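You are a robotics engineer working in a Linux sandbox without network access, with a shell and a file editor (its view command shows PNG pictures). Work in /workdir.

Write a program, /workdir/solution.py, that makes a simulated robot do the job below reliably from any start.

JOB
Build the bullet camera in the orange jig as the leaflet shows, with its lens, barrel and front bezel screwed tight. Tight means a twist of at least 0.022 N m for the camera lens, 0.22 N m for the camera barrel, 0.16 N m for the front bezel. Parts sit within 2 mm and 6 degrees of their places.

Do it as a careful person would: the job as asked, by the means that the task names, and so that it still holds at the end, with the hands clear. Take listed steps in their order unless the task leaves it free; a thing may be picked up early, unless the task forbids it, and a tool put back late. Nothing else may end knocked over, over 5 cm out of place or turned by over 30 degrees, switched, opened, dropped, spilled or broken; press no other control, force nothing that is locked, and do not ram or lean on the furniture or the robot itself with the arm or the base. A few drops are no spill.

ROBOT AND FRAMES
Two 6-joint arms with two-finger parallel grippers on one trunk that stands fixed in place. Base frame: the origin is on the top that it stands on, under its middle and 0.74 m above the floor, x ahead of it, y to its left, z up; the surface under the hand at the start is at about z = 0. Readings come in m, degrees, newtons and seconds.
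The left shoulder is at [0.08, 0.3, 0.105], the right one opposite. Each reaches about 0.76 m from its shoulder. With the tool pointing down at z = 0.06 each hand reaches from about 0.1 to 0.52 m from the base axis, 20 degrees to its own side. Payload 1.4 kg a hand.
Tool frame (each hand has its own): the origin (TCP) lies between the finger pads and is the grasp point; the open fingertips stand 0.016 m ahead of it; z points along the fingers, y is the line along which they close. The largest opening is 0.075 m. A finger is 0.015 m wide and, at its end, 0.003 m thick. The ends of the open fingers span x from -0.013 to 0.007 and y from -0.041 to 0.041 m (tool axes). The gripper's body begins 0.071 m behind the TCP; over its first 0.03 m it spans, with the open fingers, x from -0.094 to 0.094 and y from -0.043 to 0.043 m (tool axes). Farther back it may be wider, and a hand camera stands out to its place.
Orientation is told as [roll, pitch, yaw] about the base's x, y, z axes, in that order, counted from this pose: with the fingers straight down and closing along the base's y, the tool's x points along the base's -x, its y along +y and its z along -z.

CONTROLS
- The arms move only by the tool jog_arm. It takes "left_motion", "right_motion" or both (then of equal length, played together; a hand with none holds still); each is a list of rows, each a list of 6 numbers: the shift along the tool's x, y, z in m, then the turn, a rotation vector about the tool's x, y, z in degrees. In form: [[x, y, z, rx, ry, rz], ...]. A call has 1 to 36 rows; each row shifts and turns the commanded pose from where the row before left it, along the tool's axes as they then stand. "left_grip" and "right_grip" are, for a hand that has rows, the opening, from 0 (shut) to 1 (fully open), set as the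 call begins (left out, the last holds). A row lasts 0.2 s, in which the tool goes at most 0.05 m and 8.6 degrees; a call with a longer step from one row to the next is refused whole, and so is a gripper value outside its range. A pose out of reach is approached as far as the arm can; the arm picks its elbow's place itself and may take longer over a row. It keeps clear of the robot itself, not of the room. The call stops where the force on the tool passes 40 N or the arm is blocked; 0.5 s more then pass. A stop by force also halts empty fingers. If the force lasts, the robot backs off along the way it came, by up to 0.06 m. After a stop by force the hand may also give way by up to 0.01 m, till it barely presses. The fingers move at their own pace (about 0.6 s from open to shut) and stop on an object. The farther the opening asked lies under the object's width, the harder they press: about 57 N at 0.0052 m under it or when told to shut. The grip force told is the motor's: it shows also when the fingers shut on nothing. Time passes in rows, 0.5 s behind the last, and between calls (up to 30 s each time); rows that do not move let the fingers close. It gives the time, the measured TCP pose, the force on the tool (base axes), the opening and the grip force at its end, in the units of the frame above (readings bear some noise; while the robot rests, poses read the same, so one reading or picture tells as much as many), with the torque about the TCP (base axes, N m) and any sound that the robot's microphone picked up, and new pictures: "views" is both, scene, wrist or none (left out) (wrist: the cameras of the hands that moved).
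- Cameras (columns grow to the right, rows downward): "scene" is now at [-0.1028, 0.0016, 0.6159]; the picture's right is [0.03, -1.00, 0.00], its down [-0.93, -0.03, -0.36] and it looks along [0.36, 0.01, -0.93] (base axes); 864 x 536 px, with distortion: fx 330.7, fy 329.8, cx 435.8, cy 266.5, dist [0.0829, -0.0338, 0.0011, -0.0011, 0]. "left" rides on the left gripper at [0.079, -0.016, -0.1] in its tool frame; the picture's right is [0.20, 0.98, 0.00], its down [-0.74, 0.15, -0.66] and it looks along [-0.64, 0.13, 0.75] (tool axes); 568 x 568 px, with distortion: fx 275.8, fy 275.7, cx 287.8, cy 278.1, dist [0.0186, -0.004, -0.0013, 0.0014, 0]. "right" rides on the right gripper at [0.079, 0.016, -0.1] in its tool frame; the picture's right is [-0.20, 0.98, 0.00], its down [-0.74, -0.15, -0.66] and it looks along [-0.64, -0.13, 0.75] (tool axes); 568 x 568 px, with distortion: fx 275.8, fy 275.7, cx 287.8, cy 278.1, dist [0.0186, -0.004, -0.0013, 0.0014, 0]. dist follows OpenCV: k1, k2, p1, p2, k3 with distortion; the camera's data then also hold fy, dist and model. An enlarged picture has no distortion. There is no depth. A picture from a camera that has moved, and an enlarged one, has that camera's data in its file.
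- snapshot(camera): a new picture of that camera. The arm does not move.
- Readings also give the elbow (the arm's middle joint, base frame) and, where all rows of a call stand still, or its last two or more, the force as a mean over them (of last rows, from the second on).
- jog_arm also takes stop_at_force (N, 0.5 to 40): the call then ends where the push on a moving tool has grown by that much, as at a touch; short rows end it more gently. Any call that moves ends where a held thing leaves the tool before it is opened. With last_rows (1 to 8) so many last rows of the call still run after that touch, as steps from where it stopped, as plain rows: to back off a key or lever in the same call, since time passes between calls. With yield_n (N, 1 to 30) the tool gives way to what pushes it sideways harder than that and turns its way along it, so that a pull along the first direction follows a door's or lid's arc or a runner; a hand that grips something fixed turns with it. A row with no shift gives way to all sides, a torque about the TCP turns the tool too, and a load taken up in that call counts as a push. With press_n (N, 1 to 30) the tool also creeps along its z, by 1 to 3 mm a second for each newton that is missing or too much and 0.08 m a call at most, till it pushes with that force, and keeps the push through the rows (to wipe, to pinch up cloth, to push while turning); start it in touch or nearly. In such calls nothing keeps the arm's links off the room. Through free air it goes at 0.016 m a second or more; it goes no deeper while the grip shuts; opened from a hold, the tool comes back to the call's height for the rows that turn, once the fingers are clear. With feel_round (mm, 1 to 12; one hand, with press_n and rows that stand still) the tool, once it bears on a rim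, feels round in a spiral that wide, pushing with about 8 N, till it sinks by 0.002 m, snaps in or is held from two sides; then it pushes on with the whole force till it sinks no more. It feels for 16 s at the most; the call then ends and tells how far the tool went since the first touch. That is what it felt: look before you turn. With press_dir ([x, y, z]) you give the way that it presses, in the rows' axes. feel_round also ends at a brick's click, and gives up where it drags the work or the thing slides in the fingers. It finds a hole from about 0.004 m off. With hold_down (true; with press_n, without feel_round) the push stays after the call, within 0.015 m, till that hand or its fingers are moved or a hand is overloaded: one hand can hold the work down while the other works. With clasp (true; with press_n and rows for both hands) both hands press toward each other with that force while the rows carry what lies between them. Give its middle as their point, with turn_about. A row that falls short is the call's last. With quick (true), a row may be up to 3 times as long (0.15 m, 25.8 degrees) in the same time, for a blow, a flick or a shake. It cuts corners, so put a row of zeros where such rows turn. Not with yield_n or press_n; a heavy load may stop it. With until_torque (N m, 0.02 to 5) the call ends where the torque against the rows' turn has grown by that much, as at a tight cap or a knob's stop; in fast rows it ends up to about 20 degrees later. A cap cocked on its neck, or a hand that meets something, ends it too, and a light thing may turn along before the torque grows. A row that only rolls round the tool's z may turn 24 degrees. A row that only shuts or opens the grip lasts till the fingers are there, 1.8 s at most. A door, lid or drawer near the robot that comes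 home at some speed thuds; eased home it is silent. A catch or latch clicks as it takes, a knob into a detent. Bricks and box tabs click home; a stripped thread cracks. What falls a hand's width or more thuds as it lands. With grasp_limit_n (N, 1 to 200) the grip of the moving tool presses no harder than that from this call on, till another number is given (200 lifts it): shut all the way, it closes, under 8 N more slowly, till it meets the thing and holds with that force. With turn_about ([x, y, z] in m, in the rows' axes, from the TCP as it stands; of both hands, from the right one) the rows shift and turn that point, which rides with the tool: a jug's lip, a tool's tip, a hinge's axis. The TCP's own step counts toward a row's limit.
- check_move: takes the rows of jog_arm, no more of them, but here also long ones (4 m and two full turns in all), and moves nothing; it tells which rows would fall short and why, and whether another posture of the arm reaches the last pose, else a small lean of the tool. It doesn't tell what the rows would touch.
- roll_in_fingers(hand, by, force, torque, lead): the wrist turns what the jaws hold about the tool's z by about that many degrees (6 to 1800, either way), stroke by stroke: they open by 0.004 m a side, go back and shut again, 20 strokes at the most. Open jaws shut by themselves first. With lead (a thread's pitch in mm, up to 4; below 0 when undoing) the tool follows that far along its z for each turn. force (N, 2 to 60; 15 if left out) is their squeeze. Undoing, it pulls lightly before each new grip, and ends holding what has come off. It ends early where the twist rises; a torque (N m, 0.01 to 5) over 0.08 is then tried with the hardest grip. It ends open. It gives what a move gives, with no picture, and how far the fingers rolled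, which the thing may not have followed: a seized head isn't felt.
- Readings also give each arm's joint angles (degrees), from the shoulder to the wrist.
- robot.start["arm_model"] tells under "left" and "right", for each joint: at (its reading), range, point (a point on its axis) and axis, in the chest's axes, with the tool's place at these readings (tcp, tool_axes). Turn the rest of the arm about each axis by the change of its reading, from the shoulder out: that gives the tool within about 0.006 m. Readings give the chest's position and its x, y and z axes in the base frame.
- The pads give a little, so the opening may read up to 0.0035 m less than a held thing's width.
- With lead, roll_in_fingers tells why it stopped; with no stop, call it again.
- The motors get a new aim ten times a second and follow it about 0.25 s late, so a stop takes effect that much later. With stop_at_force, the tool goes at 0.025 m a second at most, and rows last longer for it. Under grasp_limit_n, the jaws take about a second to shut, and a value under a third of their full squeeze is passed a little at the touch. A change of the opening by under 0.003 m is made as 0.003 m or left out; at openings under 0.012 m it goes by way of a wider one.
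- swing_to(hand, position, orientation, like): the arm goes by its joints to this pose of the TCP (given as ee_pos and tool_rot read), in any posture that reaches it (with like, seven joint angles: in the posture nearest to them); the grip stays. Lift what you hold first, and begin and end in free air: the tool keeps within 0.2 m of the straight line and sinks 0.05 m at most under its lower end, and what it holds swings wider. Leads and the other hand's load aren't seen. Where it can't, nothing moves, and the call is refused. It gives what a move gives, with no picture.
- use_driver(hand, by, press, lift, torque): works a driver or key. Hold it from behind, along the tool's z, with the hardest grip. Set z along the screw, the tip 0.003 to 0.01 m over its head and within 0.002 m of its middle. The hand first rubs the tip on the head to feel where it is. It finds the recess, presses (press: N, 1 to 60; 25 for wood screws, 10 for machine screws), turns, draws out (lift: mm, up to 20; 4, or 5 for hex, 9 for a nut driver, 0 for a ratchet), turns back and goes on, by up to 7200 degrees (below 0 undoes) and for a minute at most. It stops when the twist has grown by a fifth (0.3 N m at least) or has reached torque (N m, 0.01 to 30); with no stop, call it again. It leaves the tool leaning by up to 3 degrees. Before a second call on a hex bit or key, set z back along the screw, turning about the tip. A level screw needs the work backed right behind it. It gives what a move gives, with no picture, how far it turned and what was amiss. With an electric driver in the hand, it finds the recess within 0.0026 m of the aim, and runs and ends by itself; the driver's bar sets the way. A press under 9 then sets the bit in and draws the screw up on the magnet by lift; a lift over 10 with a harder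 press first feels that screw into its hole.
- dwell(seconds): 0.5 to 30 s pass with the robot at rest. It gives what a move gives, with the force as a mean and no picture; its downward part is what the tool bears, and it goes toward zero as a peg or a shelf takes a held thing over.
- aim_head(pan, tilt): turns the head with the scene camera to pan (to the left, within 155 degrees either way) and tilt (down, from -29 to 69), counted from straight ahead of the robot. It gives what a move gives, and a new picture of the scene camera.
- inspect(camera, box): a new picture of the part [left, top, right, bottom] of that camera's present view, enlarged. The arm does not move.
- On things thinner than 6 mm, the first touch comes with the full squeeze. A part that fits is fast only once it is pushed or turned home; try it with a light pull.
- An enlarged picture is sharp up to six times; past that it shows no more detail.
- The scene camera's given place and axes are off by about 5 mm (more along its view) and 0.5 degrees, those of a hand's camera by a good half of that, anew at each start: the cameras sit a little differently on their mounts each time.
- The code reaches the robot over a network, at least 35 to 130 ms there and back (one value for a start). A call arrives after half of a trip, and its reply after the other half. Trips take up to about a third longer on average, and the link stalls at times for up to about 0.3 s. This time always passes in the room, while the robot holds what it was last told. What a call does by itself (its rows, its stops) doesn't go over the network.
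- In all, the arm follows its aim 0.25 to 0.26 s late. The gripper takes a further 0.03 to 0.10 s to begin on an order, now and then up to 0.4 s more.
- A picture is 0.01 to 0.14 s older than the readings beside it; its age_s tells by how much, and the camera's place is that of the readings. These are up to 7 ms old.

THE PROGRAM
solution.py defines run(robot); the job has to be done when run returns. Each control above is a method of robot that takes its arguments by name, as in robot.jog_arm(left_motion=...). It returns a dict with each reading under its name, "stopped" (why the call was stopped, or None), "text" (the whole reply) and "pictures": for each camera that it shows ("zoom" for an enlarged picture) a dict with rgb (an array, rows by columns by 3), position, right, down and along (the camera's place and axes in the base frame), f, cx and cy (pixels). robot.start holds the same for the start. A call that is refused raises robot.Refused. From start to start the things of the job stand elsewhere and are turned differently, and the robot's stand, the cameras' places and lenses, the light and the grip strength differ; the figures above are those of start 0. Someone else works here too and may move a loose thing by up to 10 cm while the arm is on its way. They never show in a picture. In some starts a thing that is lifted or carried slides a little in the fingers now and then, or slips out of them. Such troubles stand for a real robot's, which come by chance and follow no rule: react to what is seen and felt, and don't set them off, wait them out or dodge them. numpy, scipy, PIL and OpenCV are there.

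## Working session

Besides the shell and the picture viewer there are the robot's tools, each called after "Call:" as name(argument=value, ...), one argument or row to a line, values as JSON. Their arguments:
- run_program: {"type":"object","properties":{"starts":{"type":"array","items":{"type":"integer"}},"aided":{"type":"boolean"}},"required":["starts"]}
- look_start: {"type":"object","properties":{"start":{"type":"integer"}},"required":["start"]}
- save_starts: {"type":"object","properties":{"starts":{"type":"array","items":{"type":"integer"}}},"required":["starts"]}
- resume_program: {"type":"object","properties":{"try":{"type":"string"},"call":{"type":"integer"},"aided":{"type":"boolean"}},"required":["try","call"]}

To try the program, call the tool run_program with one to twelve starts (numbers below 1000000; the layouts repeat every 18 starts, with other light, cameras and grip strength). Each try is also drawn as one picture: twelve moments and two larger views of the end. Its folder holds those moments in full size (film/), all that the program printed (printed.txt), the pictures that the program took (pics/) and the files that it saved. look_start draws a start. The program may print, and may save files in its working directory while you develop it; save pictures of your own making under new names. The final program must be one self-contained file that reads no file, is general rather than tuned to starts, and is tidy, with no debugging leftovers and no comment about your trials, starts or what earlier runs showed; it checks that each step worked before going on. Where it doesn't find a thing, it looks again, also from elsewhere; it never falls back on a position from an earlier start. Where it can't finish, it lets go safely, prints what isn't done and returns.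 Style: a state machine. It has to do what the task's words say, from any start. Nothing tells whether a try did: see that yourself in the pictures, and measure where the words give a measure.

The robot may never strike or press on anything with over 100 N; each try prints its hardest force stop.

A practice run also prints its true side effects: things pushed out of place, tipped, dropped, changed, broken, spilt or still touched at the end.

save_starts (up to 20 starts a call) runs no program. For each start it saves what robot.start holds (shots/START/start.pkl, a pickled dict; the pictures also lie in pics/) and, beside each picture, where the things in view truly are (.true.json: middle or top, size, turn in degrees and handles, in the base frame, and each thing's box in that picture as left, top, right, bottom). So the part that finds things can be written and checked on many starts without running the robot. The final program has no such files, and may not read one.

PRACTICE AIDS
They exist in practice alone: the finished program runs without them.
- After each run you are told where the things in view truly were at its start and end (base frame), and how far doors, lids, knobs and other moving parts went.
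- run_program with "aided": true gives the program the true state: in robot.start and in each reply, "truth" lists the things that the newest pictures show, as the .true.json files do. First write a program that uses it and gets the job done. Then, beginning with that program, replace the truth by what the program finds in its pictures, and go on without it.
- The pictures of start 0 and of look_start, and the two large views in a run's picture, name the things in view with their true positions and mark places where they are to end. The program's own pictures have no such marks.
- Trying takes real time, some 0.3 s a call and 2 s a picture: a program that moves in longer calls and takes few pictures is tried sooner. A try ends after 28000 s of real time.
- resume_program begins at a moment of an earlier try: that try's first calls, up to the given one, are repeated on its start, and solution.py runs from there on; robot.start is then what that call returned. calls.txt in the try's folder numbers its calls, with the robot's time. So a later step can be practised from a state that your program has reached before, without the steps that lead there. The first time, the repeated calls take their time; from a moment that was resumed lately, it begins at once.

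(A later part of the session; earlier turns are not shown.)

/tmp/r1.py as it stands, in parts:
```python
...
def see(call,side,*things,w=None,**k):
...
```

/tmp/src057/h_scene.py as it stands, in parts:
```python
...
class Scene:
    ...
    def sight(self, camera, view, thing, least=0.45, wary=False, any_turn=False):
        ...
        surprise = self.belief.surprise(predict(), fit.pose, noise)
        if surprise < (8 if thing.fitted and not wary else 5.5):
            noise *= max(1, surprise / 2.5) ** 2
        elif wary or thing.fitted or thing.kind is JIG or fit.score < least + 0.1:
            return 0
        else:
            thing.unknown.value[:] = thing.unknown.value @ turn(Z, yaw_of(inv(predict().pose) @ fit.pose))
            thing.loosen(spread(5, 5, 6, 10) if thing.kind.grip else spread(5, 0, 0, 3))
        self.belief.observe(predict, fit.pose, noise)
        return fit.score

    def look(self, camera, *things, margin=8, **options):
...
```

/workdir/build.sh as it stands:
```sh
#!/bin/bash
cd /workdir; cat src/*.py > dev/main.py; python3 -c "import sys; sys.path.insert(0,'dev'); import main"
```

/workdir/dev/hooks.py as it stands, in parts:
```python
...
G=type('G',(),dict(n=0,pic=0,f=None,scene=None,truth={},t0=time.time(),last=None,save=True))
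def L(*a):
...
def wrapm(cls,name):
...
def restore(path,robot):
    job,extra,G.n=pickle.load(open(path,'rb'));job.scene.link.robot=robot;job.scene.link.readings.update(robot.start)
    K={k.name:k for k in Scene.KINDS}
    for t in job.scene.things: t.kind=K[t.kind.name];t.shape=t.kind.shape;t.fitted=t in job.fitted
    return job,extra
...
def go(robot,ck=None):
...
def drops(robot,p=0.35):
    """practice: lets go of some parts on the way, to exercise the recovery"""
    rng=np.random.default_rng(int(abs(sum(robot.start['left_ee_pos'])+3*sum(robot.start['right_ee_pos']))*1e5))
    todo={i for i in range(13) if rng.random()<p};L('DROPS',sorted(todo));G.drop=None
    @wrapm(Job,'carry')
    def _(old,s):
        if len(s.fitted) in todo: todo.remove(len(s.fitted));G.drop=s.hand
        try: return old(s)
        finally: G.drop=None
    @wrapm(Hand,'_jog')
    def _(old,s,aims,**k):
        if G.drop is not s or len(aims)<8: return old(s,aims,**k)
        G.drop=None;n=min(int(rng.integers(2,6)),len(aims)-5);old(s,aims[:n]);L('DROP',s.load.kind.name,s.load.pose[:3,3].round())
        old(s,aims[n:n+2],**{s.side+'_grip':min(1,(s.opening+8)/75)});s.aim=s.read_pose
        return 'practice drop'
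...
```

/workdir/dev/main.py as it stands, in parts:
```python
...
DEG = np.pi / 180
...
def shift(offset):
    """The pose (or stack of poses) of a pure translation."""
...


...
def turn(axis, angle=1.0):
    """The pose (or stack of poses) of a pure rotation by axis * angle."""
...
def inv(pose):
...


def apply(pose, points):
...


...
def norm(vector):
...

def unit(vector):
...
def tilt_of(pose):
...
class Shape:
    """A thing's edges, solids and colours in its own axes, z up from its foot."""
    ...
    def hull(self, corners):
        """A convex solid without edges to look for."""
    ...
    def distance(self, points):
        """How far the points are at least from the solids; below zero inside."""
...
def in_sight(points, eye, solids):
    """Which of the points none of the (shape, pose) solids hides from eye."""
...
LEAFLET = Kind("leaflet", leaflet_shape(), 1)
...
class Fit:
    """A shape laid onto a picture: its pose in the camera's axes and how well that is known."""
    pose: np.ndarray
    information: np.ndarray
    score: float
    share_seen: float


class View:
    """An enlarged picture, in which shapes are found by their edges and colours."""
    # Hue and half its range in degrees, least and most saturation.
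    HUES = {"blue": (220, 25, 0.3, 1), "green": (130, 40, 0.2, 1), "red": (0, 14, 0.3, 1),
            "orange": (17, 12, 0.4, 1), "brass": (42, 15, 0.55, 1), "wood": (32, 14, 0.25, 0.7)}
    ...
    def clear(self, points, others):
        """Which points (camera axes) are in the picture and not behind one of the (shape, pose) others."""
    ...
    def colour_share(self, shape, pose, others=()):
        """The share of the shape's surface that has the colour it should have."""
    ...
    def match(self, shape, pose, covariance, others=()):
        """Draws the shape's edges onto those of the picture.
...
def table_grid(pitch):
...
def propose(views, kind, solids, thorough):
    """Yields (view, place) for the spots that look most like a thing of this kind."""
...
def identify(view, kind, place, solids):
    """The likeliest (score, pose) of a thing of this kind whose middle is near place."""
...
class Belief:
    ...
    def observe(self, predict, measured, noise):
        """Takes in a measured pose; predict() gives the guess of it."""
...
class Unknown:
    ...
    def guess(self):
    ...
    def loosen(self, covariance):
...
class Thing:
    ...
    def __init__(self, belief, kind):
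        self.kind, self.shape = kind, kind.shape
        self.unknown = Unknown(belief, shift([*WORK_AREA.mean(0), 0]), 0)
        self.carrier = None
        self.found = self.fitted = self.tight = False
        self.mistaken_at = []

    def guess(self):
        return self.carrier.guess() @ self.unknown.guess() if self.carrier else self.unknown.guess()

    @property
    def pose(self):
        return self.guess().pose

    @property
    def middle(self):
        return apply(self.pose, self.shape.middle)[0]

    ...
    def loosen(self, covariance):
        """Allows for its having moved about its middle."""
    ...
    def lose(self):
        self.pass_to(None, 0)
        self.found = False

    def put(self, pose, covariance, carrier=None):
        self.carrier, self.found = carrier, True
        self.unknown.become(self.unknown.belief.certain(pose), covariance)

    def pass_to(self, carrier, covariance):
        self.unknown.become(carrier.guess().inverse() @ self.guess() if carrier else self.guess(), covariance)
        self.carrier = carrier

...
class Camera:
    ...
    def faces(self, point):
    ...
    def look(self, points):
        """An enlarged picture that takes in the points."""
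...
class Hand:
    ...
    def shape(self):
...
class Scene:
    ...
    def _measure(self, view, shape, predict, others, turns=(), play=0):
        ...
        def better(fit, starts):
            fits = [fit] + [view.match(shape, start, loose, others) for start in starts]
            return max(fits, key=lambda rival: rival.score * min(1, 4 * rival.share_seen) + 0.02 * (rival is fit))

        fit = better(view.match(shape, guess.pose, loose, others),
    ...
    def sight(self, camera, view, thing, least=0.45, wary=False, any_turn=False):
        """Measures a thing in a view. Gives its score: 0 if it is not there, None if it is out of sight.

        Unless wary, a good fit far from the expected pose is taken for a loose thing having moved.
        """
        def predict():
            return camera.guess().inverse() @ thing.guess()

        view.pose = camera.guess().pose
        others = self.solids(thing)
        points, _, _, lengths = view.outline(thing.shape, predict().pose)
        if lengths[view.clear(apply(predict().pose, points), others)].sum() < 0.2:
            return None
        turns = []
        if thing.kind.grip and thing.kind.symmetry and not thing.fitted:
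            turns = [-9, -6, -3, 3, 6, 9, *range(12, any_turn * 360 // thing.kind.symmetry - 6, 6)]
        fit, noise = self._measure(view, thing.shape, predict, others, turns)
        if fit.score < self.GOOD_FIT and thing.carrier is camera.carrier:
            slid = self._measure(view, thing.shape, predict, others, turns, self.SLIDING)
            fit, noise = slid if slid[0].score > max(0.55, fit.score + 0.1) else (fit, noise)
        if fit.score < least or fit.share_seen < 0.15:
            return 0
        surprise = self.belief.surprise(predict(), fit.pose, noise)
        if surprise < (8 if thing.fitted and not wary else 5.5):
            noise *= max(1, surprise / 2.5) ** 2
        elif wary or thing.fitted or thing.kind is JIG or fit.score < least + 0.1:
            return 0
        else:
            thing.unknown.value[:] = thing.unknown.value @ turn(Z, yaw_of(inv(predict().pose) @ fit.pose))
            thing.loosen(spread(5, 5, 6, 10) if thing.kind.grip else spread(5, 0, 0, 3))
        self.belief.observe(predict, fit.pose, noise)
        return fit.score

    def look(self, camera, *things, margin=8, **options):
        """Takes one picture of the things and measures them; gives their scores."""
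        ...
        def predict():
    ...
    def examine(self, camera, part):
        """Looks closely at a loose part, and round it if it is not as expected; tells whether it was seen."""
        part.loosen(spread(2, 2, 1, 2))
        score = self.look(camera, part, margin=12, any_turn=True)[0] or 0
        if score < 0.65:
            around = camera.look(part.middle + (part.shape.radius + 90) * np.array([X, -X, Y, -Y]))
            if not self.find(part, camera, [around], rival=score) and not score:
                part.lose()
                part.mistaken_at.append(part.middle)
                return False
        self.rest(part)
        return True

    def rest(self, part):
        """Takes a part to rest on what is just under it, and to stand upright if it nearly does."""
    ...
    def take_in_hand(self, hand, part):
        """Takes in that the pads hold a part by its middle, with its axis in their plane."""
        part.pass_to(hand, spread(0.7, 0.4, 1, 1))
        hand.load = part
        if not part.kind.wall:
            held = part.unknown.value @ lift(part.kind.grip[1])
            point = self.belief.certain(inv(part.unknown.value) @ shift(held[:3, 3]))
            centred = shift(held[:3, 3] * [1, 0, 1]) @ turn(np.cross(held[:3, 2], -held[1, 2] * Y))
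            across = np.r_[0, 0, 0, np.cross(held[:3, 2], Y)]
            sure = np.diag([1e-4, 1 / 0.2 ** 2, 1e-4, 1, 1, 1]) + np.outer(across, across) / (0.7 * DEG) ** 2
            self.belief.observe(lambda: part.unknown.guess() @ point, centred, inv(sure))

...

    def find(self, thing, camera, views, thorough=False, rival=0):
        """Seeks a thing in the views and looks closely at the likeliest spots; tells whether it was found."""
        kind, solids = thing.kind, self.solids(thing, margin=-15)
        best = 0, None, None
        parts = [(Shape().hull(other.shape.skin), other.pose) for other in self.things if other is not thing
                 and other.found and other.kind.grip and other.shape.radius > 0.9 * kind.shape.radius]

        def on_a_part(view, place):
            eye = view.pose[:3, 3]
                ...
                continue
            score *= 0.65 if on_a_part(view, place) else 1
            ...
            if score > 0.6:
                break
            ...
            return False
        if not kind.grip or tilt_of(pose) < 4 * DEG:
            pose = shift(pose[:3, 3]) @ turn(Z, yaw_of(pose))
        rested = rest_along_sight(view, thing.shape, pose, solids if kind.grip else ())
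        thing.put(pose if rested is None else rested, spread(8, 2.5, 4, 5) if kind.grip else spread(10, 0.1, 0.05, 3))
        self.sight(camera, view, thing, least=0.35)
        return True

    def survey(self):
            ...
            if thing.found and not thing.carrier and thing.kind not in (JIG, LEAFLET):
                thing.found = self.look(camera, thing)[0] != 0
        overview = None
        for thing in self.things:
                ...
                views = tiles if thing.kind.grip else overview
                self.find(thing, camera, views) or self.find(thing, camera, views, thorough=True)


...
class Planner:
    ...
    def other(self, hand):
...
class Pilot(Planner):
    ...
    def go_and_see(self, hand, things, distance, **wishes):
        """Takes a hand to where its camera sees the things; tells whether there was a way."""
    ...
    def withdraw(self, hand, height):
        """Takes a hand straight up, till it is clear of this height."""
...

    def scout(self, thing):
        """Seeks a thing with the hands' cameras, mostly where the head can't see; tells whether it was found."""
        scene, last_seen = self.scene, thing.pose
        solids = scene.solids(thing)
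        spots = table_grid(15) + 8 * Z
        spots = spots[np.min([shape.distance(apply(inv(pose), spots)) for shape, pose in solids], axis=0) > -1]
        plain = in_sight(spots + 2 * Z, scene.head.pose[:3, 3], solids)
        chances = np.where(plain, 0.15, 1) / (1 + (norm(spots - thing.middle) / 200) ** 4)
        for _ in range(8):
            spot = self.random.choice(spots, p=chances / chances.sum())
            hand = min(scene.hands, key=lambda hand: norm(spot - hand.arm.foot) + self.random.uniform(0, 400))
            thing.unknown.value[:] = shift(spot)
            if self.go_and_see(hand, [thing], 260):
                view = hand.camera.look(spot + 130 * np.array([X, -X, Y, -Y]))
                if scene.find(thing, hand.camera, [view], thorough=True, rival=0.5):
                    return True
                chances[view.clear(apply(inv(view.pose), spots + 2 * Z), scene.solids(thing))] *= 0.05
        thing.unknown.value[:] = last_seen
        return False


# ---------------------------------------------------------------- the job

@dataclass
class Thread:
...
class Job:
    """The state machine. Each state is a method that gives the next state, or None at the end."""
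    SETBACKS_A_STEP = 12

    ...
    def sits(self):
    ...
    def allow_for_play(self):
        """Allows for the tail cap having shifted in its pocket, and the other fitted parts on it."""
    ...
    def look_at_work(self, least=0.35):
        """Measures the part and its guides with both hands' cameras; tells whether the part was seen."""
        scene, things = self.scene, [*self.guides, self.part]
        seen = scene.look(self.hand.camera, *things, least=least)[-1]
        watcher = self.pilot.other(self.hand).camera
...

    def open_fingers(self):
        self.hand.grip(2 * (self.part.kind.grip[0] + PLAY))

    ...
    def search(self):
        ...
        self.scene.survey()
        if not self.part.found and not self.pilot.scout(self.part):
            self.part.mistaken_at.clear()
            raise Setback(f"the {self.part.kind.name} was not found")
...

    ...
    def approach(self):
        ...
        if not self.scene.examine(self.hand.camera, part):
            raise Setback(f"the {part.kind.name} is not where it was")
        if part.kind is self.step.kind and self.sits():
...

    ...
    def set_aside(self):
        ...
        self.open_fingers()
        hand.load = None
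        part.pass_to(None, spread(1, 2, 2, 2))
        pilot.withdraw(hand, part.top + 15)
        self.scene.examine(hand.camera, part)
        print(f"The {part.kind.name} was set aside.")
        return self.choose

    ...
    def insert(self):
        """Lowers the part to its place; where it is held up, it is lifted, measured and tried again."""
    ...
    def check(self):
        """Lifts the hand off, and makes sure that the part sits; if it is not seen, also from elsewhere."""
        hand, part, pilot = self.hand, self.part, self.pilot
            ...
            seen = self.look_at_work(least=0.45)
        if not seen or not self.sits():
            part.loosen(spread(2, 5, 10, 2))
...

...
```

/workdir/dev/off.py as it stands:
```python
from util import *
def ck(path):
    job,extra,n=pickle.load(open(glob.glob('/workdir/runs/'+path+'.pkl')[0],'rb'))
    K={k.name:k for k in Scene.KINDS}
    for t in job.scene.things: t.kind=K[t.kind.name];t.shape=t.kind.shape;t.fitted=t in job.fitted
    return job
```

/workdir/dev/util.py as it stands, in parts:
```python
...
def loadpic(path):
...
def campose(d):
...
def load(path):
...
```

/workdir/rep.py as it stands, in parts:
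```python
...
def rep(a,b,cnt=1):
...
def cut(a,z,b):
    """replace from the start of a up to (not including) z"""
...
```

View /tmp/m.png

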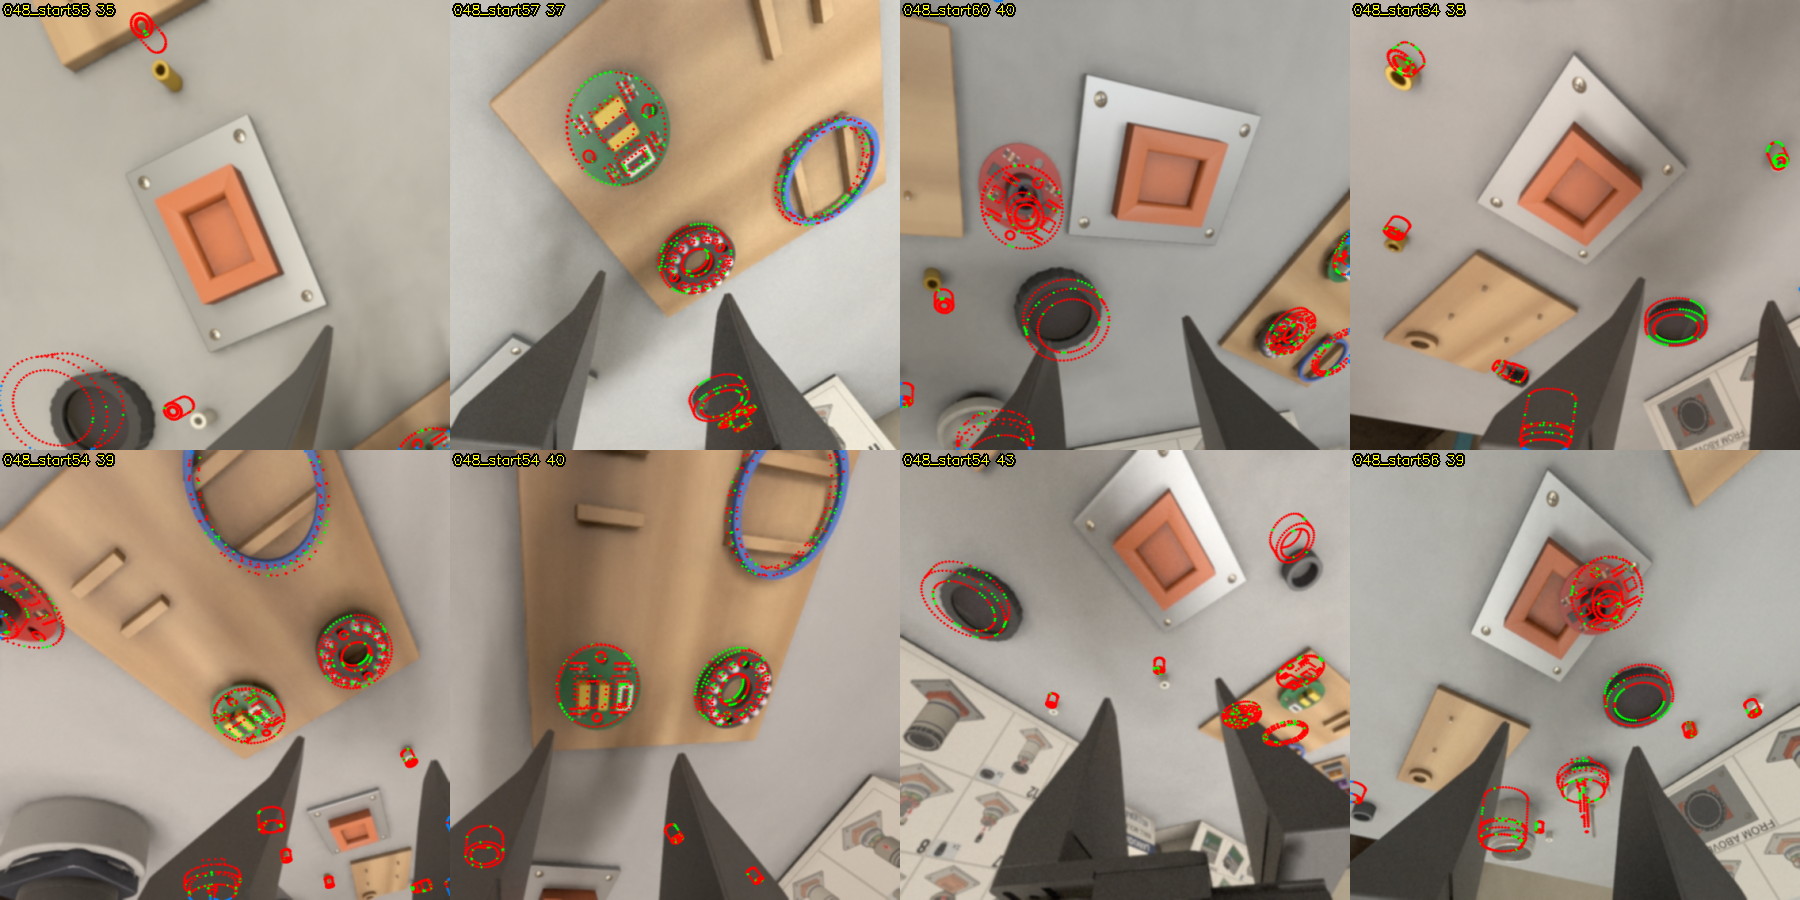

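```bash
cd /workdir; python3 - <<'E'
from rep import *
rep('''    score: float
    share_seen: float
''','''    score: float
    share_seen: float

    @property
    def merit(self):
        """The score, drawn toward what chance gives where little of the shape is seen."""
        return 0.3 + (self.score - 0.3) * np.sqrt(self.share_seen)
''')
rep('''            return max(fits, key=lambda rival: rival.score * min(1, 4 * rival.share_seen) + 0.02 * (rival is fit))
''','''            return max(fits, key=lambda rival: (rival.merit + 0.02 * (rival is fit))
                       * (4 + view.colour_share(shape, rival.pose, others)))
''')
rep('''Gives its score: 0 if it is not there, None if it is out of sight.''','''Gives its score: 0 if it is not there, None if it is too hidden to tell.''')
rep('''        if lengths[view.clear(apply(predict().pose, points), others)].sum() < 0.2:
            return None
''','''        share_in_sight = lengths[view.clear(apply(predict().pose, points), others)].sum()
        missed = 0 if share_in_sight > 0.6 else None
        if share_in_sight < 0.2:
            return missed
''')
rep('''fit.share_seen < 0.15:
            return 0
''','''fit.share_seen < 0.15:
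            return missed
''')
rep('''fit.score < least + 0.1:
            return 0
''','''fit.score < least + 0.1:
            return missed
''')
cut('''        score = self.look(camera, part, margin=12, any_turn=True)[0] or 0''','''        self.rest(part)
        return True''','''        least = 0.45 if part.is_sure else 0.55
        score = self.look(camera, part, margin=12, least=least, any_turn=True)[0]
        if not score or score < 0.65:
            around = camera.look(part.middle + (part.shape.radius + 90) * np.array([X, -X, Y, -Y]))
            if not self.find(part, camera, [around], max(0.55, (score or 0) + 0.03)) and not score:
                if score == 0:
                    part.dismiss()
                return False
''')
cut('''    def find(self, thing, camera, views, thorough=False, rival=0):''','''        if not kind.grip or tilt_of(pose) < 4 * DEG:''','''    def find(self, thing, camera, views, least, thorough=False):
        """Seeks a thing in the views and looks closely at the likeliest spots; tells whether it was found."""
        kind, solids = thing.kind, self.solids(thing, margin=-15)
        best = 0, None, None
        known = [other for other in self.things if other.found and other is not thing]
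        twins = [other.middle for other in known if other.kind is kind]
        parts = [(Shape().hull(other.shape.skin), other.pose) for other in known
                 if other.kind.grip and other.shape.radius > 0.9 * kind.shape.radius]

        def on_a_part(view, place):
            eye = view.pose[:3, 3]
            return not in_sight(np.array([2 * place - eye]), eye, parts)[0]

        def in_line(view, place, others):
            sight = unit(place - view.pose[:3, 3])
            return any(norm(np.cross(sight, place - other)) < 7 for other in others)

        spots = (spot for spot in propose(views, kind, solids, thorough)
                 if not in_line(*spot, twins) and (thorough or not on_a_part(*spot)))
        for view, place in islice(spots, 8 if thorough else 3):
            if kind is not LEAFLET:
                view = camera.look(place + (thing.shape.radius + 12) * np.array([X, -X, Y, -Y]))
            score, pose = identify(view, kind, place, solids)
            middle = apply(pose, thing.shape.middle)[0] if score else place
            if in_line(view, middle, twins):
                continue
            score *= 0.65 if on_a_part(view, place) else 1
            score *= 0.8 if in_line(view, middle, thing.mistaken_at) else 1
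            best = max(best, (score, pose, view), key=lambda hit: hit[0])
            if score > max(0.6, least):
                break
        score, pose, view = best
        if score < least:
            return False
''')
rep('''        self.sight(camera, view, thing, least=0.35)
        return True
''','''        thing.likeness = score
        self.sight(camera, view, thing, least=0.35)
        return True
''')
rep('''                thing.found = self.look(camera, thing)[0] != 0
''','''                if self.look(camera, thing)[0] == 0:
                    thing.lose()
''')
rep('''                self.find(thing, camera, views) or self.find(thing, camera, views, thorough=True)
''','''                if not self.find(thing, camera, views, 0.55):
                    self.find(thing, camera, views, 0.45, thorough=True)
''')
rep('''        self.found = self.fitted = self.tight = False
        self.mistaken_at = []
''','''        self.fitted = self.tight = False
        self.likeness = 0  # how well it matched where it was found
        self.last_seen = self.middle
        self.mistaken_at = []

    @property
    def found(self):
        return self.likeness > 0

    @property
    def is_sure(self):
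        return self.likeness > 0.6
''')
rep('''        self.pass_to(None, 0)
        self.found = False
''','''        self.pass_to(None, 0)
        if self.is_sure:
            self.last_seen = self.middle
        self.likeness = 0

    def dismiss(self):
        """Loses it, and takes what stands there for something else."""
        self.lose()
        self.mistaken_at.append(self.middle)
''')
rep("self.carrier, self.found = carrier, True","self.carrier, self.likeness = carrier, 1")
rep('''        hand.load = part
''','''        hand.load, part.likeness = part, 1
''')
cut('''    def scout(self, thing):''','''

# ---------------------------------------------------------------- the job''','''    def scout(self, thing):
        """Seeks a thing with the hands' cameras: where it has seemed to be, then mostly where the head can't see."""
        scene, before = self.scene, thing.pose
        solids = scene.solids(thing)
        spots = table_grid(15) + 8 * Z
        spots = spots[np.min([shape.distance(apply(inv(pose), spots)) for shape, pose in solids], axis=0) > -1]
        plain = in_sight(spots + 2 * Z, scene.head.pose[:3, 3], solids)
        chances = np.where(plain, 0.15, 1) / (1 + (norm(spots - thing.last_seen) / 200) ** 4)
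        leads = [thing.last_seen, thing.middle]
        for _ in range(9):
            spot = leads.pop() * [1, 1, 0] + 8 * Z if leads else self.random.choice(spots, p=chances / chances.sum())
            hand = min(scene.hands, key=lambda hand: norm(spot - hand.arm.foot) + self.random.uniform(0, 400))
            thing.unknown.value[:] = shift(spot)
            if self.go_and_see(hand, [thing], 260):
                view = hand.camera.look(spot + 130 * np.array([X, -X, Y, -Y]))
                if any(scene.find(thing, hand.camera, [view], 0.56, thorough) for thorough in (False, True)):
                    return
                seen = apply(inv(view.pose), spots + 2 * Z)
                chances[view.clear(seen, scene.solids(thing)) & (seen[:, 2] < 420)] *= 0.05
        thing.unknown.value[:] = before
''')
rep('''        if not self.part.found and not self.pilot.scout(self.part):
''','''        if not self.part.is_sure:
            self.pilot.scout(self.part)
        if not self.part.found:
''')
rep('is not where it was")','is not seen where it was")')
cut('''        """Lifts the hand off, and makes sure that the part sits; if''','''        if not seen or not self.sits():''','''        """Lifts the hand off, and makes sure that the part sits; if it does not seem to, also from elsewhere."""
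        part, pilot = self.part, self.pilot
        watcher = pilot.other(self.hand)
        self.allow_for_play()
        pilot.withdraw(self.hand, max(thing.top for thing in self.fitted + [part]) + 20)
        expected = part.unknown.guess()
        doubt = self.scene.belief.doubt(expected)
        seen = self.look_at_work(least=0.5)
        if not seen or not self.sits():
            part.put(expected.pose, doubt, part.carrier)
            pilot.go_and_see(watcher, [part], 220, avoid=watcher.camera.guess().pose[:3, 3] - part.middle)
            seen = self.look_at_work(least=0.55 if seen else 0.45)
''')
rep('''            hand.load = None
            part.lose()
''','''            hand.load = None
            part.lose()
        elif self.setbacks % 5 == 0 and part in self.loose and part.found and not part.carrier:
            part.dismiss()
''')
rep("SETBACKS_A_STEP = 12","SETBACKS_A_STEP = 18")
E
./build.sh; grep -n "\.found = \|found=" src/*.py; awk 'length>120 {print FILENAME": "FNR": "length}' src/*.py
python3 - <<'E'
for f in '/workdir/dev/off.py','/workdir/dev/hooks.py':
    s=open(f).read()
    s=s.replace("t.fitted=t in job.fitted","t.fitted=t in job.fitted;t.__dict__.setdefault('likeness',float(t.__dict__.get('found',0)));t.__dict__.setdefault('last_seen',np.zeros(3))")
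    open(f,'w').write(s)
E
cd /tmp; python3 r1.py | grep -v "fit s" | head -20; ls /tmp/*.py
```

```text
432 nylon spacer 0.81 [346.6  67.9  -0.1] t0.0 y-0.0
[[-0.94 -0.33 -0.13  3.21]
 [-0.33  0.94 -0.    0.05]
 [ 0.12  0.04 -0.99 18.6 ]
 [ 0.    0.    0.    1.  ]]
443 nylon spacer 0.86 [346.2  67.1  22.3] t0.2 y-0.0
446 sensor board 0.68 [285.4 -18.2  63. ] t0.1 y86.4
446 nylon spacer 0.82 [287.9  -2.6 116.9] t0.6 y67.8
450 sensor board 0.7 [285.4 -18.2  63. ] t0.2 y86.3
450 nylon spacer 0.84 [286.7  -2.1  92.2] t0.5 y67.5
451 sensor board 0.7 [285.4 -18.2  63. ] t0.1 y86.2
451 nylon spacer 0.6 [286.8  -1.9  91.8] t0.5 y67.5
456 sensor board 0.7 [285.4 -18.2  63. ] t0.1 y86.2
456 nylon spacer 0.81 [286.9  -1.1  89.1] t0.3 y67.4
464 sensor board 0.72 [285.2 -18.1  63. ] t0.1 y86.2
464 nylon spacer None [286.7  -1.1  64.8] t0.3 y67.4
465 sensor board 0.76 [285.2 -18.1  63. ] t0.1 y86.1
465 nylon spacer 0.67 [286.6  -1.4  64.3] t0.1 y67.4
True [ 0.2  0.4 -0.5] t0.2 y160.8
true px [[303.25 389.19]] [284. 284.]
/tmp/b1.py
/tmp/b2.py
/tmp/bias.py
/tmp/d.py
/tmp/d2.py
/tmp/e.py
/tmp/e1.py
/tmp/e2.py
/tmp/e3.py
/tmp/e4.py
/tmp/e5.py
/tmp/e6.py
/tmp/e7.py
/tmp/f96.py
/tmp/f96b.py
/tmp/h.py
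/tmp/l.py
/tmp/p.py
/tmp/p2.py
/tmp/p3.py
/tmp/q.py
/tmp/q2.py
/tmp/q3.py
/tmp/q4.py
/tmp/q5.py
/tmp/r.py
/tmp/r1.py
/tmp/r2.py
/tmp/r3.py
/tmp/r4.py
/tmp/slide.py
/tmp/st.py
/tmp/t.py
/tmp/w.py
```

```bash
cd /workdir; python3 - <<'E'
from rep import *
rep('''                if score == 0:
                    part.dismiss()
                return False
''','''                part.misses += 1
                if score == 0 and not part.carrier or part.misses > 2:
                    part.dismiss()
                return False
        part.misses = 0
''')
rep('''        self.last_seen = self.middle
        self.mistaken_at = []
''','''        self.misses = 0    # in how many close looks in a row it was not seen
        self.last_seen = self.middle
        self.mistaken_at = []
''')
rep('''        self.likeness = 0

''','''        self.likeness = self.misses = 0

''')
rep('''        thing.put(pose if rested is None''','''        thing.lose()
        thing.put(pose if rested is None''')
E
./build.sh; cat /tmp/slide.py /tmp/f96b.py | head -70
```

```text
import glob,re,numpy as np,collections
S=collections.defaultdict(list)
for d in sorted(glob.glob('runs/04[0-9]*')):
    st=None
    try: lines=open(d+'/log.txt').readlines()
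    except: continue
    for l in lines:
        m=re.match(r'\[\d+\] == (\w+) (\d+) (.*?) ([lr]) \d+s',l)
        if m: st,part,h=m[1],m[3],m[4];continue
        m=re.match(r'\[(\d+)\]\s+see (\w) (.*?) (ok|NO) s([\d.]+) v([\d.]+) m([\d.]+) \[(.*?)\].*#(\d+)',l)
        if m and st in('lift','carry','insert') and m[3]==part and m[2]==h:
            S[part].append(float(m[5]))
            if float(m[7])>4.5 or float(m[5])<0.5: print(d[5:],st,' '.join(l.split()[:1]),part,m[4],m[5],m[6],m[7],m[8],m[9])
for k,v in S.items(): print(k,np.percentile(v,[2,10,50]).round(2))
import sys; sys.path.insert(0,'/workdir/dev')
from util import *
ims=[]
for n in 616,619,623,627:
    d=loadpic('/workdir/runs/050_start96/pics/%d_zoom.png'%n);s=1500/d['f']
    im=cv2.warpAffine((255*(d['rgb'][...,::-1]/255)**.5).astype(np.uint8),np.array([[s,0,190-s*d['cx']],[0,s,400-s*d['cy']]]),(450,500))
    for y in range(0,500,50): cv2.line(im,(0,y),(450,y),(0,255,0),1)
    ims.append(im)
montage(ims,4,450)
```

```bash
cd /tmp; cat > g1.py <<'E'
import sys; sys.path.insert(0,'/workdir/dev')
from off import *
cv2.setNumThreads(1)
def picmap(run):
    calls=[int(l.split()[0]) for l in open(f'{run}/calls.txt') if 'inspect' in l]
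    pics=sorted(glob.glob(f'{run}/pics/*_zoom.png'),key=lambda p:int(os.path.basename(p).split('_')[0]))
    return dict(zip(calls[-len(pics):],pics))
N=0
for run in sys.argv[1:]:
    d='/workdir/runs/'+run;PM=picmap(d);L=open(d+'/log.txt').read().split('\n');M={}
    for i,l in enumerate(L):
        m=re.match(r'\[(\d+)\] == (insert|check)',l)
        if not m: continue
        job,name,n=pickle.load(open(d+'/ck/'+m[1]+'.pkl','rb'))
        if name!=m[2]: continue
        j=ck(run+'/ck/'+m[1]);s=j.scene
        if name=='check': j.allow_for_play()
        last=None
        for l2 in L[i+1:]:
            if '==' in l2 or (' jog' in l2 and last): break
            q=re.match(r'\[(\d+)\]\s+see (\w) (.*?) (ok|NO) s([\d.]+) v([\d.]+) m([\d.]+) \[.*?\] \[(.*?)\]',l2)
            if not q or q[2]=='s': continue
            h=s.hands[q[2]=='r']
            if q[1]!=last:
                last=q[1];p=loadpic(PM[int(last)])
                if name=='insert': M[h.side]=inv(h.read_pose)@campose(p)
                elif h.side in M:
                    T=campose(p)@inv(M[h.side]);R=s.link.readings
                    R[h.side+'_ee_pos']=T[:3,3]/1e3;R[h.side+'_tool_rot']=Rotation.from_matrix((T@turn(Y,-np.pi))[:3,:3]).as_euler('xyz',degrees=True)
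                    if h is j.hand: h.wobble.loosen(.3*h.WOBBLE)
                v=View(p,h.camera.guess().pose)
            t=j.part if j.part.kind.name==q[3] else [t for t in s.things if t.kind.name==q[3]][0]
            r=s.sight(h.camera,v,t,least=.35 if name=='insert' else .5);N+=1
            e=t.pose[:3,3]-np.array(q[8].split(),float)
            if bool(r)!=(q[4]=='ok') or r and abs(r-float(q[5]))>.1 or norm(e)>.8: print(run,last,name,q[2],q[3],q[4],q[5],q[6],'->',r and round(r,2),e.round(1),flush=True)
print(N)
E
(timeout 400 python3 g1.py 048_start54 048_start56 048_start58 048_start62 > g1a.out 2>&1 &); timeout 400 python3 g1.py 058_start103 048_start55 048_start57 048_start60 048_start59; cat g1a.out
```

```text
058_start103 136 check l tail cap ok 0.85 0.76 -> 0.82 [ 0.7  0.4 -0. ]
058_start103 231 check r tail cap ok 0.74 0.47 -> 0.72 [ 0.7 -0.3 -0.1]
058_start103 231 check r brass spacer ok 0.68 0.66 -> 0.59 [ 0.8 -0.   0. ]
058_start103 386 check r camera lens ok 0.69 0.68 -> 0.7 [ 1.  -0.1  0.5]
048_start55 356 check r camera lens ok 0.82 1.00 -> 0.84 [ 0.7  0.1 -0.4]
048_start55 436 insert r nylon spacer ok 0.52 0.39 -> 0.52 [-2.4  3.   0.7]
048_start55 448 check r sensor board ok 0.68 0.72 -> 0.69 [0.7 0.6 0. ]
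048_start55 556 insert r lens hood ok 0.65 0.46 -> 0.9 [-0.   0.1  0.2]
048_start55 572 check r lens hood ok 0.67 0.76 -> 0.78 [-0.1  0.2  0.5]
048_start55 681 check l diode ring ok 0.74 0.30 -> 0.6 [1.1 0.6 0.1]
048_start55 681 check l camera barrel ok 0.84 1.00 -> 0.85 [1.1 0.6 0. ]
048_start55 781 check l camera barrel ok 0.87 0.35 -> 0.92 [0.7 0.5 0.1]
048_start55 781 check l front bezel ok 0.70 0.82 -> 0.69 [0.8 0.2 0.3]
048_start57 346 check r tail cap ok 0.80 0.43 -> 0.8 [ 0.6 -0.5 -0.1]
048_start57 346 check r power board ok 0.75 0.49 -> 0.74 [ 0.6 -0.6  0. ]
048_start57 346 check r sensor board ok 0.75 0.92 -> 0.74 [ 0.7 -0.6 -0.1]
048_start57 382 check r camera lens ok 0.84 1.00 -> 0.85 [-0.   0.6 -0.7]
048_start57 580 insert l lens hood ok 0.79 0.72 -> 0.92 [0.1 0.  0. ]
048_start57 594 check r lens hood ok 0.79 0.82 -> 0.91 [-0.3  0.2  0.5]
048_start57 595 check l lens hood ok 0.66 0.64 -> 0.79 [-0.   0.2  0.6]
048_start60 242 check l brass spacer ok 0.62 0.73 -> 0.62 [ 0.2  0.6 -0.7]
048_start60 243 check r brass spacer ok 0.73 0.39 -> 0.72 [-0.2  0.8  0. ]
048_start60 290 check l brass spacer ok 0.69 0.60 -> 0.69 [ 0.7  0.4 -0.4]
048_start60 376 check r camera lens ok 0.84 1.00 -> 0.85 [ 0.8  0.3 -0.4]
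048_start60 377 check l camera lens ok 0.82 0.86 -> 0.81 [ 0.5 -0.6  0.4]
048_start60 596 insert l camera lens ok 0.77 0.34 -> 0.87 [-0. -0. -0.]
048_start60 597 insert r lens hood ok 0.71 0.36 -> 0.93 [0.  0.  0.2]
048_start60 613 check l lens hood ok 0.80 0.82 -> 0.95 [0.3 0.3 0.5]
048_start60 614 check r lens hood ok 0.71 0.71 -> 0.77 [0.6 0.5 0.9]
048_start60 670 check r camera barrel ok 0.85 1.00 -> 0.85 [ 0.9 -0.3  0.1]
048_start60 729 check l diode ring ok 0.75 0.33 -> 0.62 [1.  0.5 0. ]
048_start60 729 check l camera barrel ok 0.90 1.00 -> 0.9 [0.9 0.4 0.1]
048_start59 177 check l power board ok 0.69 0.94 -> 0.69 [0.5 0.5 0.3]
048_start59 350 check l camera lens ok 0.86 1.00 -> 0.87 [-0.2 -0.5 -0.7]
048_start59 440 check l nylon spacer ok 0.56 0.20 -> None [-0.6  0.1 -0.1]
048_start59 566 check l lens hood ok 0.79 0.77 -> 0.91 [0.1 0.1 0.7]
048_start59 567 check r lens hood ok 0.76 0.74 -> 0.88 [ 0.  -0.1  0.4]
647
048_start54 402 check r camera lens ok 0.83 1.00 -> 0.82 [-0.2  0.6 -1.1]
048_start54 489 check r nylon spacer NO 0.49 0.26 -> 0.57 [-0.4  0.2 -0.1]
048_start54 608 insert l lens hood ok 0.65 0.34 -> 0.75 [-0.  -0.   0.3]
048_start54 619 check r lens hood ok 0.76 0.82 -> 0.92 [ 0.3 -0.1  0.8]
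048_start54 620 check l lens hood ok 0.70 0.75 -> 0.83 [ 0.1 -0.2  0.6]
048_start56 170 check l sealing ring ok 0.68 0.68 -> 0.67 [ 0.7  0.5 -0. ]
048_start56 216 check l tail cap ok 0.67 0.57 -> 0.81 [ 0.7  0.5 -0. ]
048_start56 315 check l brass spacer ok 0.72 0.63 -> 0.69 [ 0.7  0.4 -0.2]
048_start56 397 insert r camera lens ok 0.70 0.73 -> 0.77 [ 0.1  1.  -0.1]
048_start56 542 check r nylon spacer ok 0.54 0.25 -> None [ 0.5 -0.1 -0.2]
048_start56 614 insert l camera lens ok 0.77 0.51 -> 0.5 [-0.1 -0.   0. ]
048_start56 614 insert l lens hood ok 0.72 0.46 -> 0.85 [-0.4  0.1 -0.4]
048_start56 625 check r lens hood ok 0.69 0.82 -> 0.8 [0.4 0.1 0.4]
048_start56 678 check r diode ring ok 0.66 0.28 -> 0.69 [ 0.8 -0.7  0. ]
048_start56 678 check r camera barrel ok 0.86 1.00 -> 0.86 [ 0.8 -0.7  0. ]
048_start58 1725 check r tail cap ok 0.81 0.42 -> 0.71 [ 0.7 -0.6 -0.1]
048_start58 1725 check r power board ok 0.78 0.25 -> 0.79 [ 0.6 -0.6 -0. ]
048_start58 1725 check r sensor board ok 0.78 0.96 -> 0.78 [ 0.7 -0.5 -0.1]
048_start58 1760 check r camera lens ok 0.85 1.00 -> 0.87 [ 0.6  0.1 -0.8]
048_start58 1960 insert l lens hood ok 0.76 0.77 -> 0.93 [ 0.2  0.2 -0.3]
048_start58 1971 check r camera lens ok 0.68 0.71 -> 0.81 [ 0.2 -0.2 -0. ]
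048_start58 1971 check r lens hood ok 0.80 0.82 -> 0.94 [ 0.2 -0.2  0.6]
048_start62 237 check r brass spacer ok 0.72 0.59 -> 0.73 [ 0.8 -0.3 -0.3]
048_start62 238 check l tail cap ok 0.62 0.64 -> 0.61 [ 0.4 -1.2  0. ]
048_start62 238 check l power board ok 0.66 0.80 -> 0.68 [ 0.4 -1.1 -0. ]
048_start62 238 check l brass spacer ok 0.66 0.44 -> 0.64 [ 0.4 -1.2  0.1]
048_start62 360 check r camera lens ok 0.87 1.00 -> 0.88 [ 1.   0.1 -0.7]
048_start62 448 check r nylon spacer ok 0.73 0.16 -> None [-0.3  0.2  0.4]
048_start62 519 insert l camera lens ok 0.73 0.35 -> 0.9 [-0. -0.  0.]
048_start62 564 insert l lens hood ok 0.58 0.56 -> 0.75 [ 0.2 -0.1  0. ]
048_start62 575 check r lens hood ok 0.79 0.82 -> 0.94 [ 0.4 -0.3  0.6]
514
```

```bash
cd /workdir; python3 - <<'E'
from rep import *
rep("fit.score < least + 0.1:","fit.score < 0.56:")
rep('''        self.belief.observe(predict, fit.pose, noise)
        return fit.score
''','''        self.belief.observe(predict, fit.pose, noise)
        return fit.merit
''')
cut('''        seen = scene.look(self.hand.camera, *things, least=least)[-1]''','''
    def open_fingers''','''        own = scene.look(self.hand.camera, *things, least=least)[-1]
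        watcher = self.pilot.other(self.hand).camera
        near = watcher.faces(self.part.middle)
        other = scene.look(watcher if near else scene.head.camera, *things, least=least, wary=not near)[-1]
        # A poor sighting does not count against a plain view of its absence.
        return max(own or 0, other or 0) > (0.55 if 0 in (own, other) else 0)
''')
E
cat >> dev/hooks.py <<'E'
def cap_time(minutes):
    @wrapm(Link,'__call__')
    def _(old,s,control,**k):
        if time.time()-G.t0>minutes*60: raise TimeoutError('dev cap')
        return old(s,control,**k)
def blind_checks(p=0.15):
    rng=np.random.default_rng(int(time.time()*1e3)%100000);G.blind=False
    @wrapm(Job,'check')
    def _(old,s):
        G.blind=rng.random()<p;return old(s)
    @wrapm(Job,'look_at_work')
    def _(old,s,**k):
        r=old(s,**k)
        if G.blind: G.blind=False;L('BLIND');return False
        return r
E
sed -i 's/todo={i for i in range(13) if rng.random()<p}/todo={i for i in range(13) if rng.random()<p and i not in(0,2)}/' dev/hooks.py
./build.sh; cat > solution.py <<'E'
import sys; sys.path.insert(0,'/workdir/dev')
from hooks import *
cap_time(45);blind_checks(0.12)
@guarded
def run(robot):
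    drops(robot,0.15);go(robot)
E
sed -n '/def sight/,/def rest/p' src/h_scene.py; cd /tmp; timeout 200 python3 g1.py 048_start55 | grep -v check; for d in /workdir/runs/048_*; do echo -n "$(grep '==' $d/log.txt | tail -1 | cut -c1-45) $(stat -c %y $d/log.txt | cut -c12-16); "; done
```

```text
    def sight(self, camera, view, thing, least=0.45, wary=False, any_turn=False):
        """Measures a thing in a view. Gives its score: 0 if it is not there, None if it is too hidden to tell.

        Unless wary, a good fit far from the expected pose is taken for a loose thing having moved.
        """
        def predict():
            return camera.guess().inverse() @ thing.guess()

        view.pose = camera.guess().pose
        others = self.solids(thing)
        points, _, _, lengths = view.outline(thing.shape, predict().pose)
        share_in_sight = lengths[view.clear(apply(predict().pose, points), others)].sum()
        missed = 0 if share_in_sight > 0.6 else None
        if share_in_sight < 0.2:
            return missed
        turns = []
        if thing.kind.grip and thing.kind.symmetry and not thing.fitted:
            turns = [-9, -6, -3, 3, 6, 9, *range(12, any_turn * 360 // thing.kind.symmetry - 6, 6)]
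        fit, noise = self._measure(view, thing.shape, predict, others, turns)
        if fit.score < self.GOOD_FIT and thing.carrier is camera.carrier:
            slid = self._measure(view, thing.shape, predict, others, turns, self.SLIDING)
            fit, noise = slid if slid[0].score > max(0.55, fit.score + 0.1) else (fit, noise)
        if fit.score < least or fit.share_seen < 0.15:
            return missed
        surprise = self.belief.surprise(predict(), fit.pose, noise)
        if surprise < (8 if thing.fitted and not wary else 5.5):
            noise *= max(1, surprise / 2.5) ** 2
        elif wary or thing.fitted or thing.kind is JIG or fit.score < 0.56:
            return missed
        else:
            thing.unknown.value[:] = thing.unknown.value @ turn(Z, yaw_of(inv(predict().pose) @ fit.pose))
            thing.loosen(spread(5, 5, 6, 10) if thing.kind.grip else spread(5, 0, 0, 3))
        self.belief.observe(predict, fit.pose, noise)
        return fit.merit

    def look(self, camera, *things, margin=8, **options):
        """Takes one picture of the things and measures them; gives their scores."""
        points = np.vstack([apply(thing.pose, thing.shape.skin) for thing in things])
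        view = camera.look(np.vstack([points + margin * way for way in (X, -X, Y, -Y)]))
        return [self.sight(camera, view, thing, **options) for thing in things]

    def look_at_fingers(self, hand):
        """Measures where a hand's camera sits, by the outlines of its own fingers."""
        shape = finger_shape(hand.opening)

        def predict():
            return hand.camera.mount.guess().inverse()

        view = hand.camera.look(apply(hand.pose, 1.2 * shape.skin))
        fit, noise = self._measure(view, shape, predict, ())
        if fit.score > 0.8 and self.belief.surprise(predict(), fit.pose, noise) < 5:
            self.belief.observe(predict, fit.pose, noise)
            return True
        return False

    def examine(self, camera, part):
        """Looks closely at a loose part, and round it if it is not as expected; tells whether it was seen."""
        part.loosen(spread(2, 2, 1, 2))
        least = 0.45 if part.is_sure else 0.55
        score = self.look(camera, part, margin=12, least=least, any_turn=True)[0]
        if not score or score < 0.65:
            around = camera.look(part.middle + (part.shape.radius + 90) * np.array([X, -X, Y, -Y]))
            if not self.find(part, camera, [around], max(0.55, (score or 0) + 0.03)) and not score:
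                part.misses += 1
                if score == 0 and not part.carrier or part.misses > 2:
                    part.dismiss()
                return False
        part.misses = 0
        self.rest(part)
        return True

    def rest(self, part):
048_start55 159 insert l tail cap ok 0.80 0.42 -> 0.62 [-0. -0. -0.]
048_start55 203 insert l tail cap ok 0.80 0.40 -> 0.61 [-0. -0.  0.]
048_start55 203 insert l brass spacer ok 0.73 0.56 -> 0.62 [ 0.   0.1 -0. ]
048_start55 249 insert r tail cap ok 0.74 0.54 -> 0.6 [-0. -0.  0.]
048_start55 250 insert l tail cap ok 0.78 0.63 -> 0.67 [-0.  0.  0.]
048_start55 250 insert l brass spacer ok 0.93 0.29 -> 0.63 [ 0. -0.  0.]
048_start55 299 insert l tail cap ok 0.78 0.37 -> 0.59 [ 0.  0. -0.]
048_start55 435 insert l nylon spacer ok 0.79 0.55 -> 0.66 [ 0.   0.  -0.1]
048_start55 436 insert r nylon spacer ok 0.52 0.39 -> 0.47 [-2.4  3.   0.7]
048_start55 476 insert r nylon spacer ok 0.77 0.58 -> 0.66 [-0.  0. -0.]
048_start55 513 insert l sensor board ok 0.73 0.39 -> 0.57 [ 0. -0.  0.]
048_start55 513 insert l camera lens ok 0.87 0.33 -> 0.64 [0. 0. 0.]
048_start55 514 insert r camera lens ok 0.72 0.25 -> 0.49 [-0.   0.   0.1]
048_start55 555 insert l camera lens ok 0.75 0.30 -> 0.56 [ 0.1 -0.   0. ]
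048_start55 556 insert r camera lens ok 0.77 0.50 -> 0.64 [ 0.  0. -0.]
048_start55 599 insert r diode ring ok 0.93 0.24 -> 0.61 [ 0. -0. -0.]
048_start55 599 insert r tail cap ok 0.77 0.40 -> 0.6 [ 0. -0.  0.]
048_start55 600 insert l tail cap ok 0.74 0.47 -> 0.6 [ 0. -0.  0.]
048_start55 600 insert l camera barrel ok 0.76 0.43 -> 0.59 [ 0.   0.1 -0.2]
048_start55 601 insert r diode ring ok 0.95 0.24 -> 0.61 [ 0.  -0.1  0. ]
048_start55 601 insert r tail cap ok 0.79 0.37 -> 0.59 [-0. -0. -0.]
048_start55 705 insert l camera barrel ok 0.82 0.48 -> 0.66 [ 0.  0. -0.]
135
[839] == finish 13 front bezel r 3659s  [ 228 21:36; [782] == finish 13 front bezel l 3899s  [278. 21:41; [836] == finish 13 front bezel l 4118s  [278. 21:45; [796] == finish 13 front bezel r 3260s  [278. 21:29; [2180] == finish 13 front bezel r 7849s  [278 22:46; [782] == finish 13 front bezel l 4032s  [278. 21:43; [840] == finish 13 front bezel l 4063s  [278. 21:43; [0] == begin 0 None l 0s   20:39; [784] == finish 13 front bezel r 3799s  [ 278 21:39; [800] == finish 13 front bezel l 3961s  [278. 21:41; [506] == set_aside 7 nylon spacer r 2328s  [  21:15; [783] == finish 13 front bezel r 3498s  [278. 21:33; 
```

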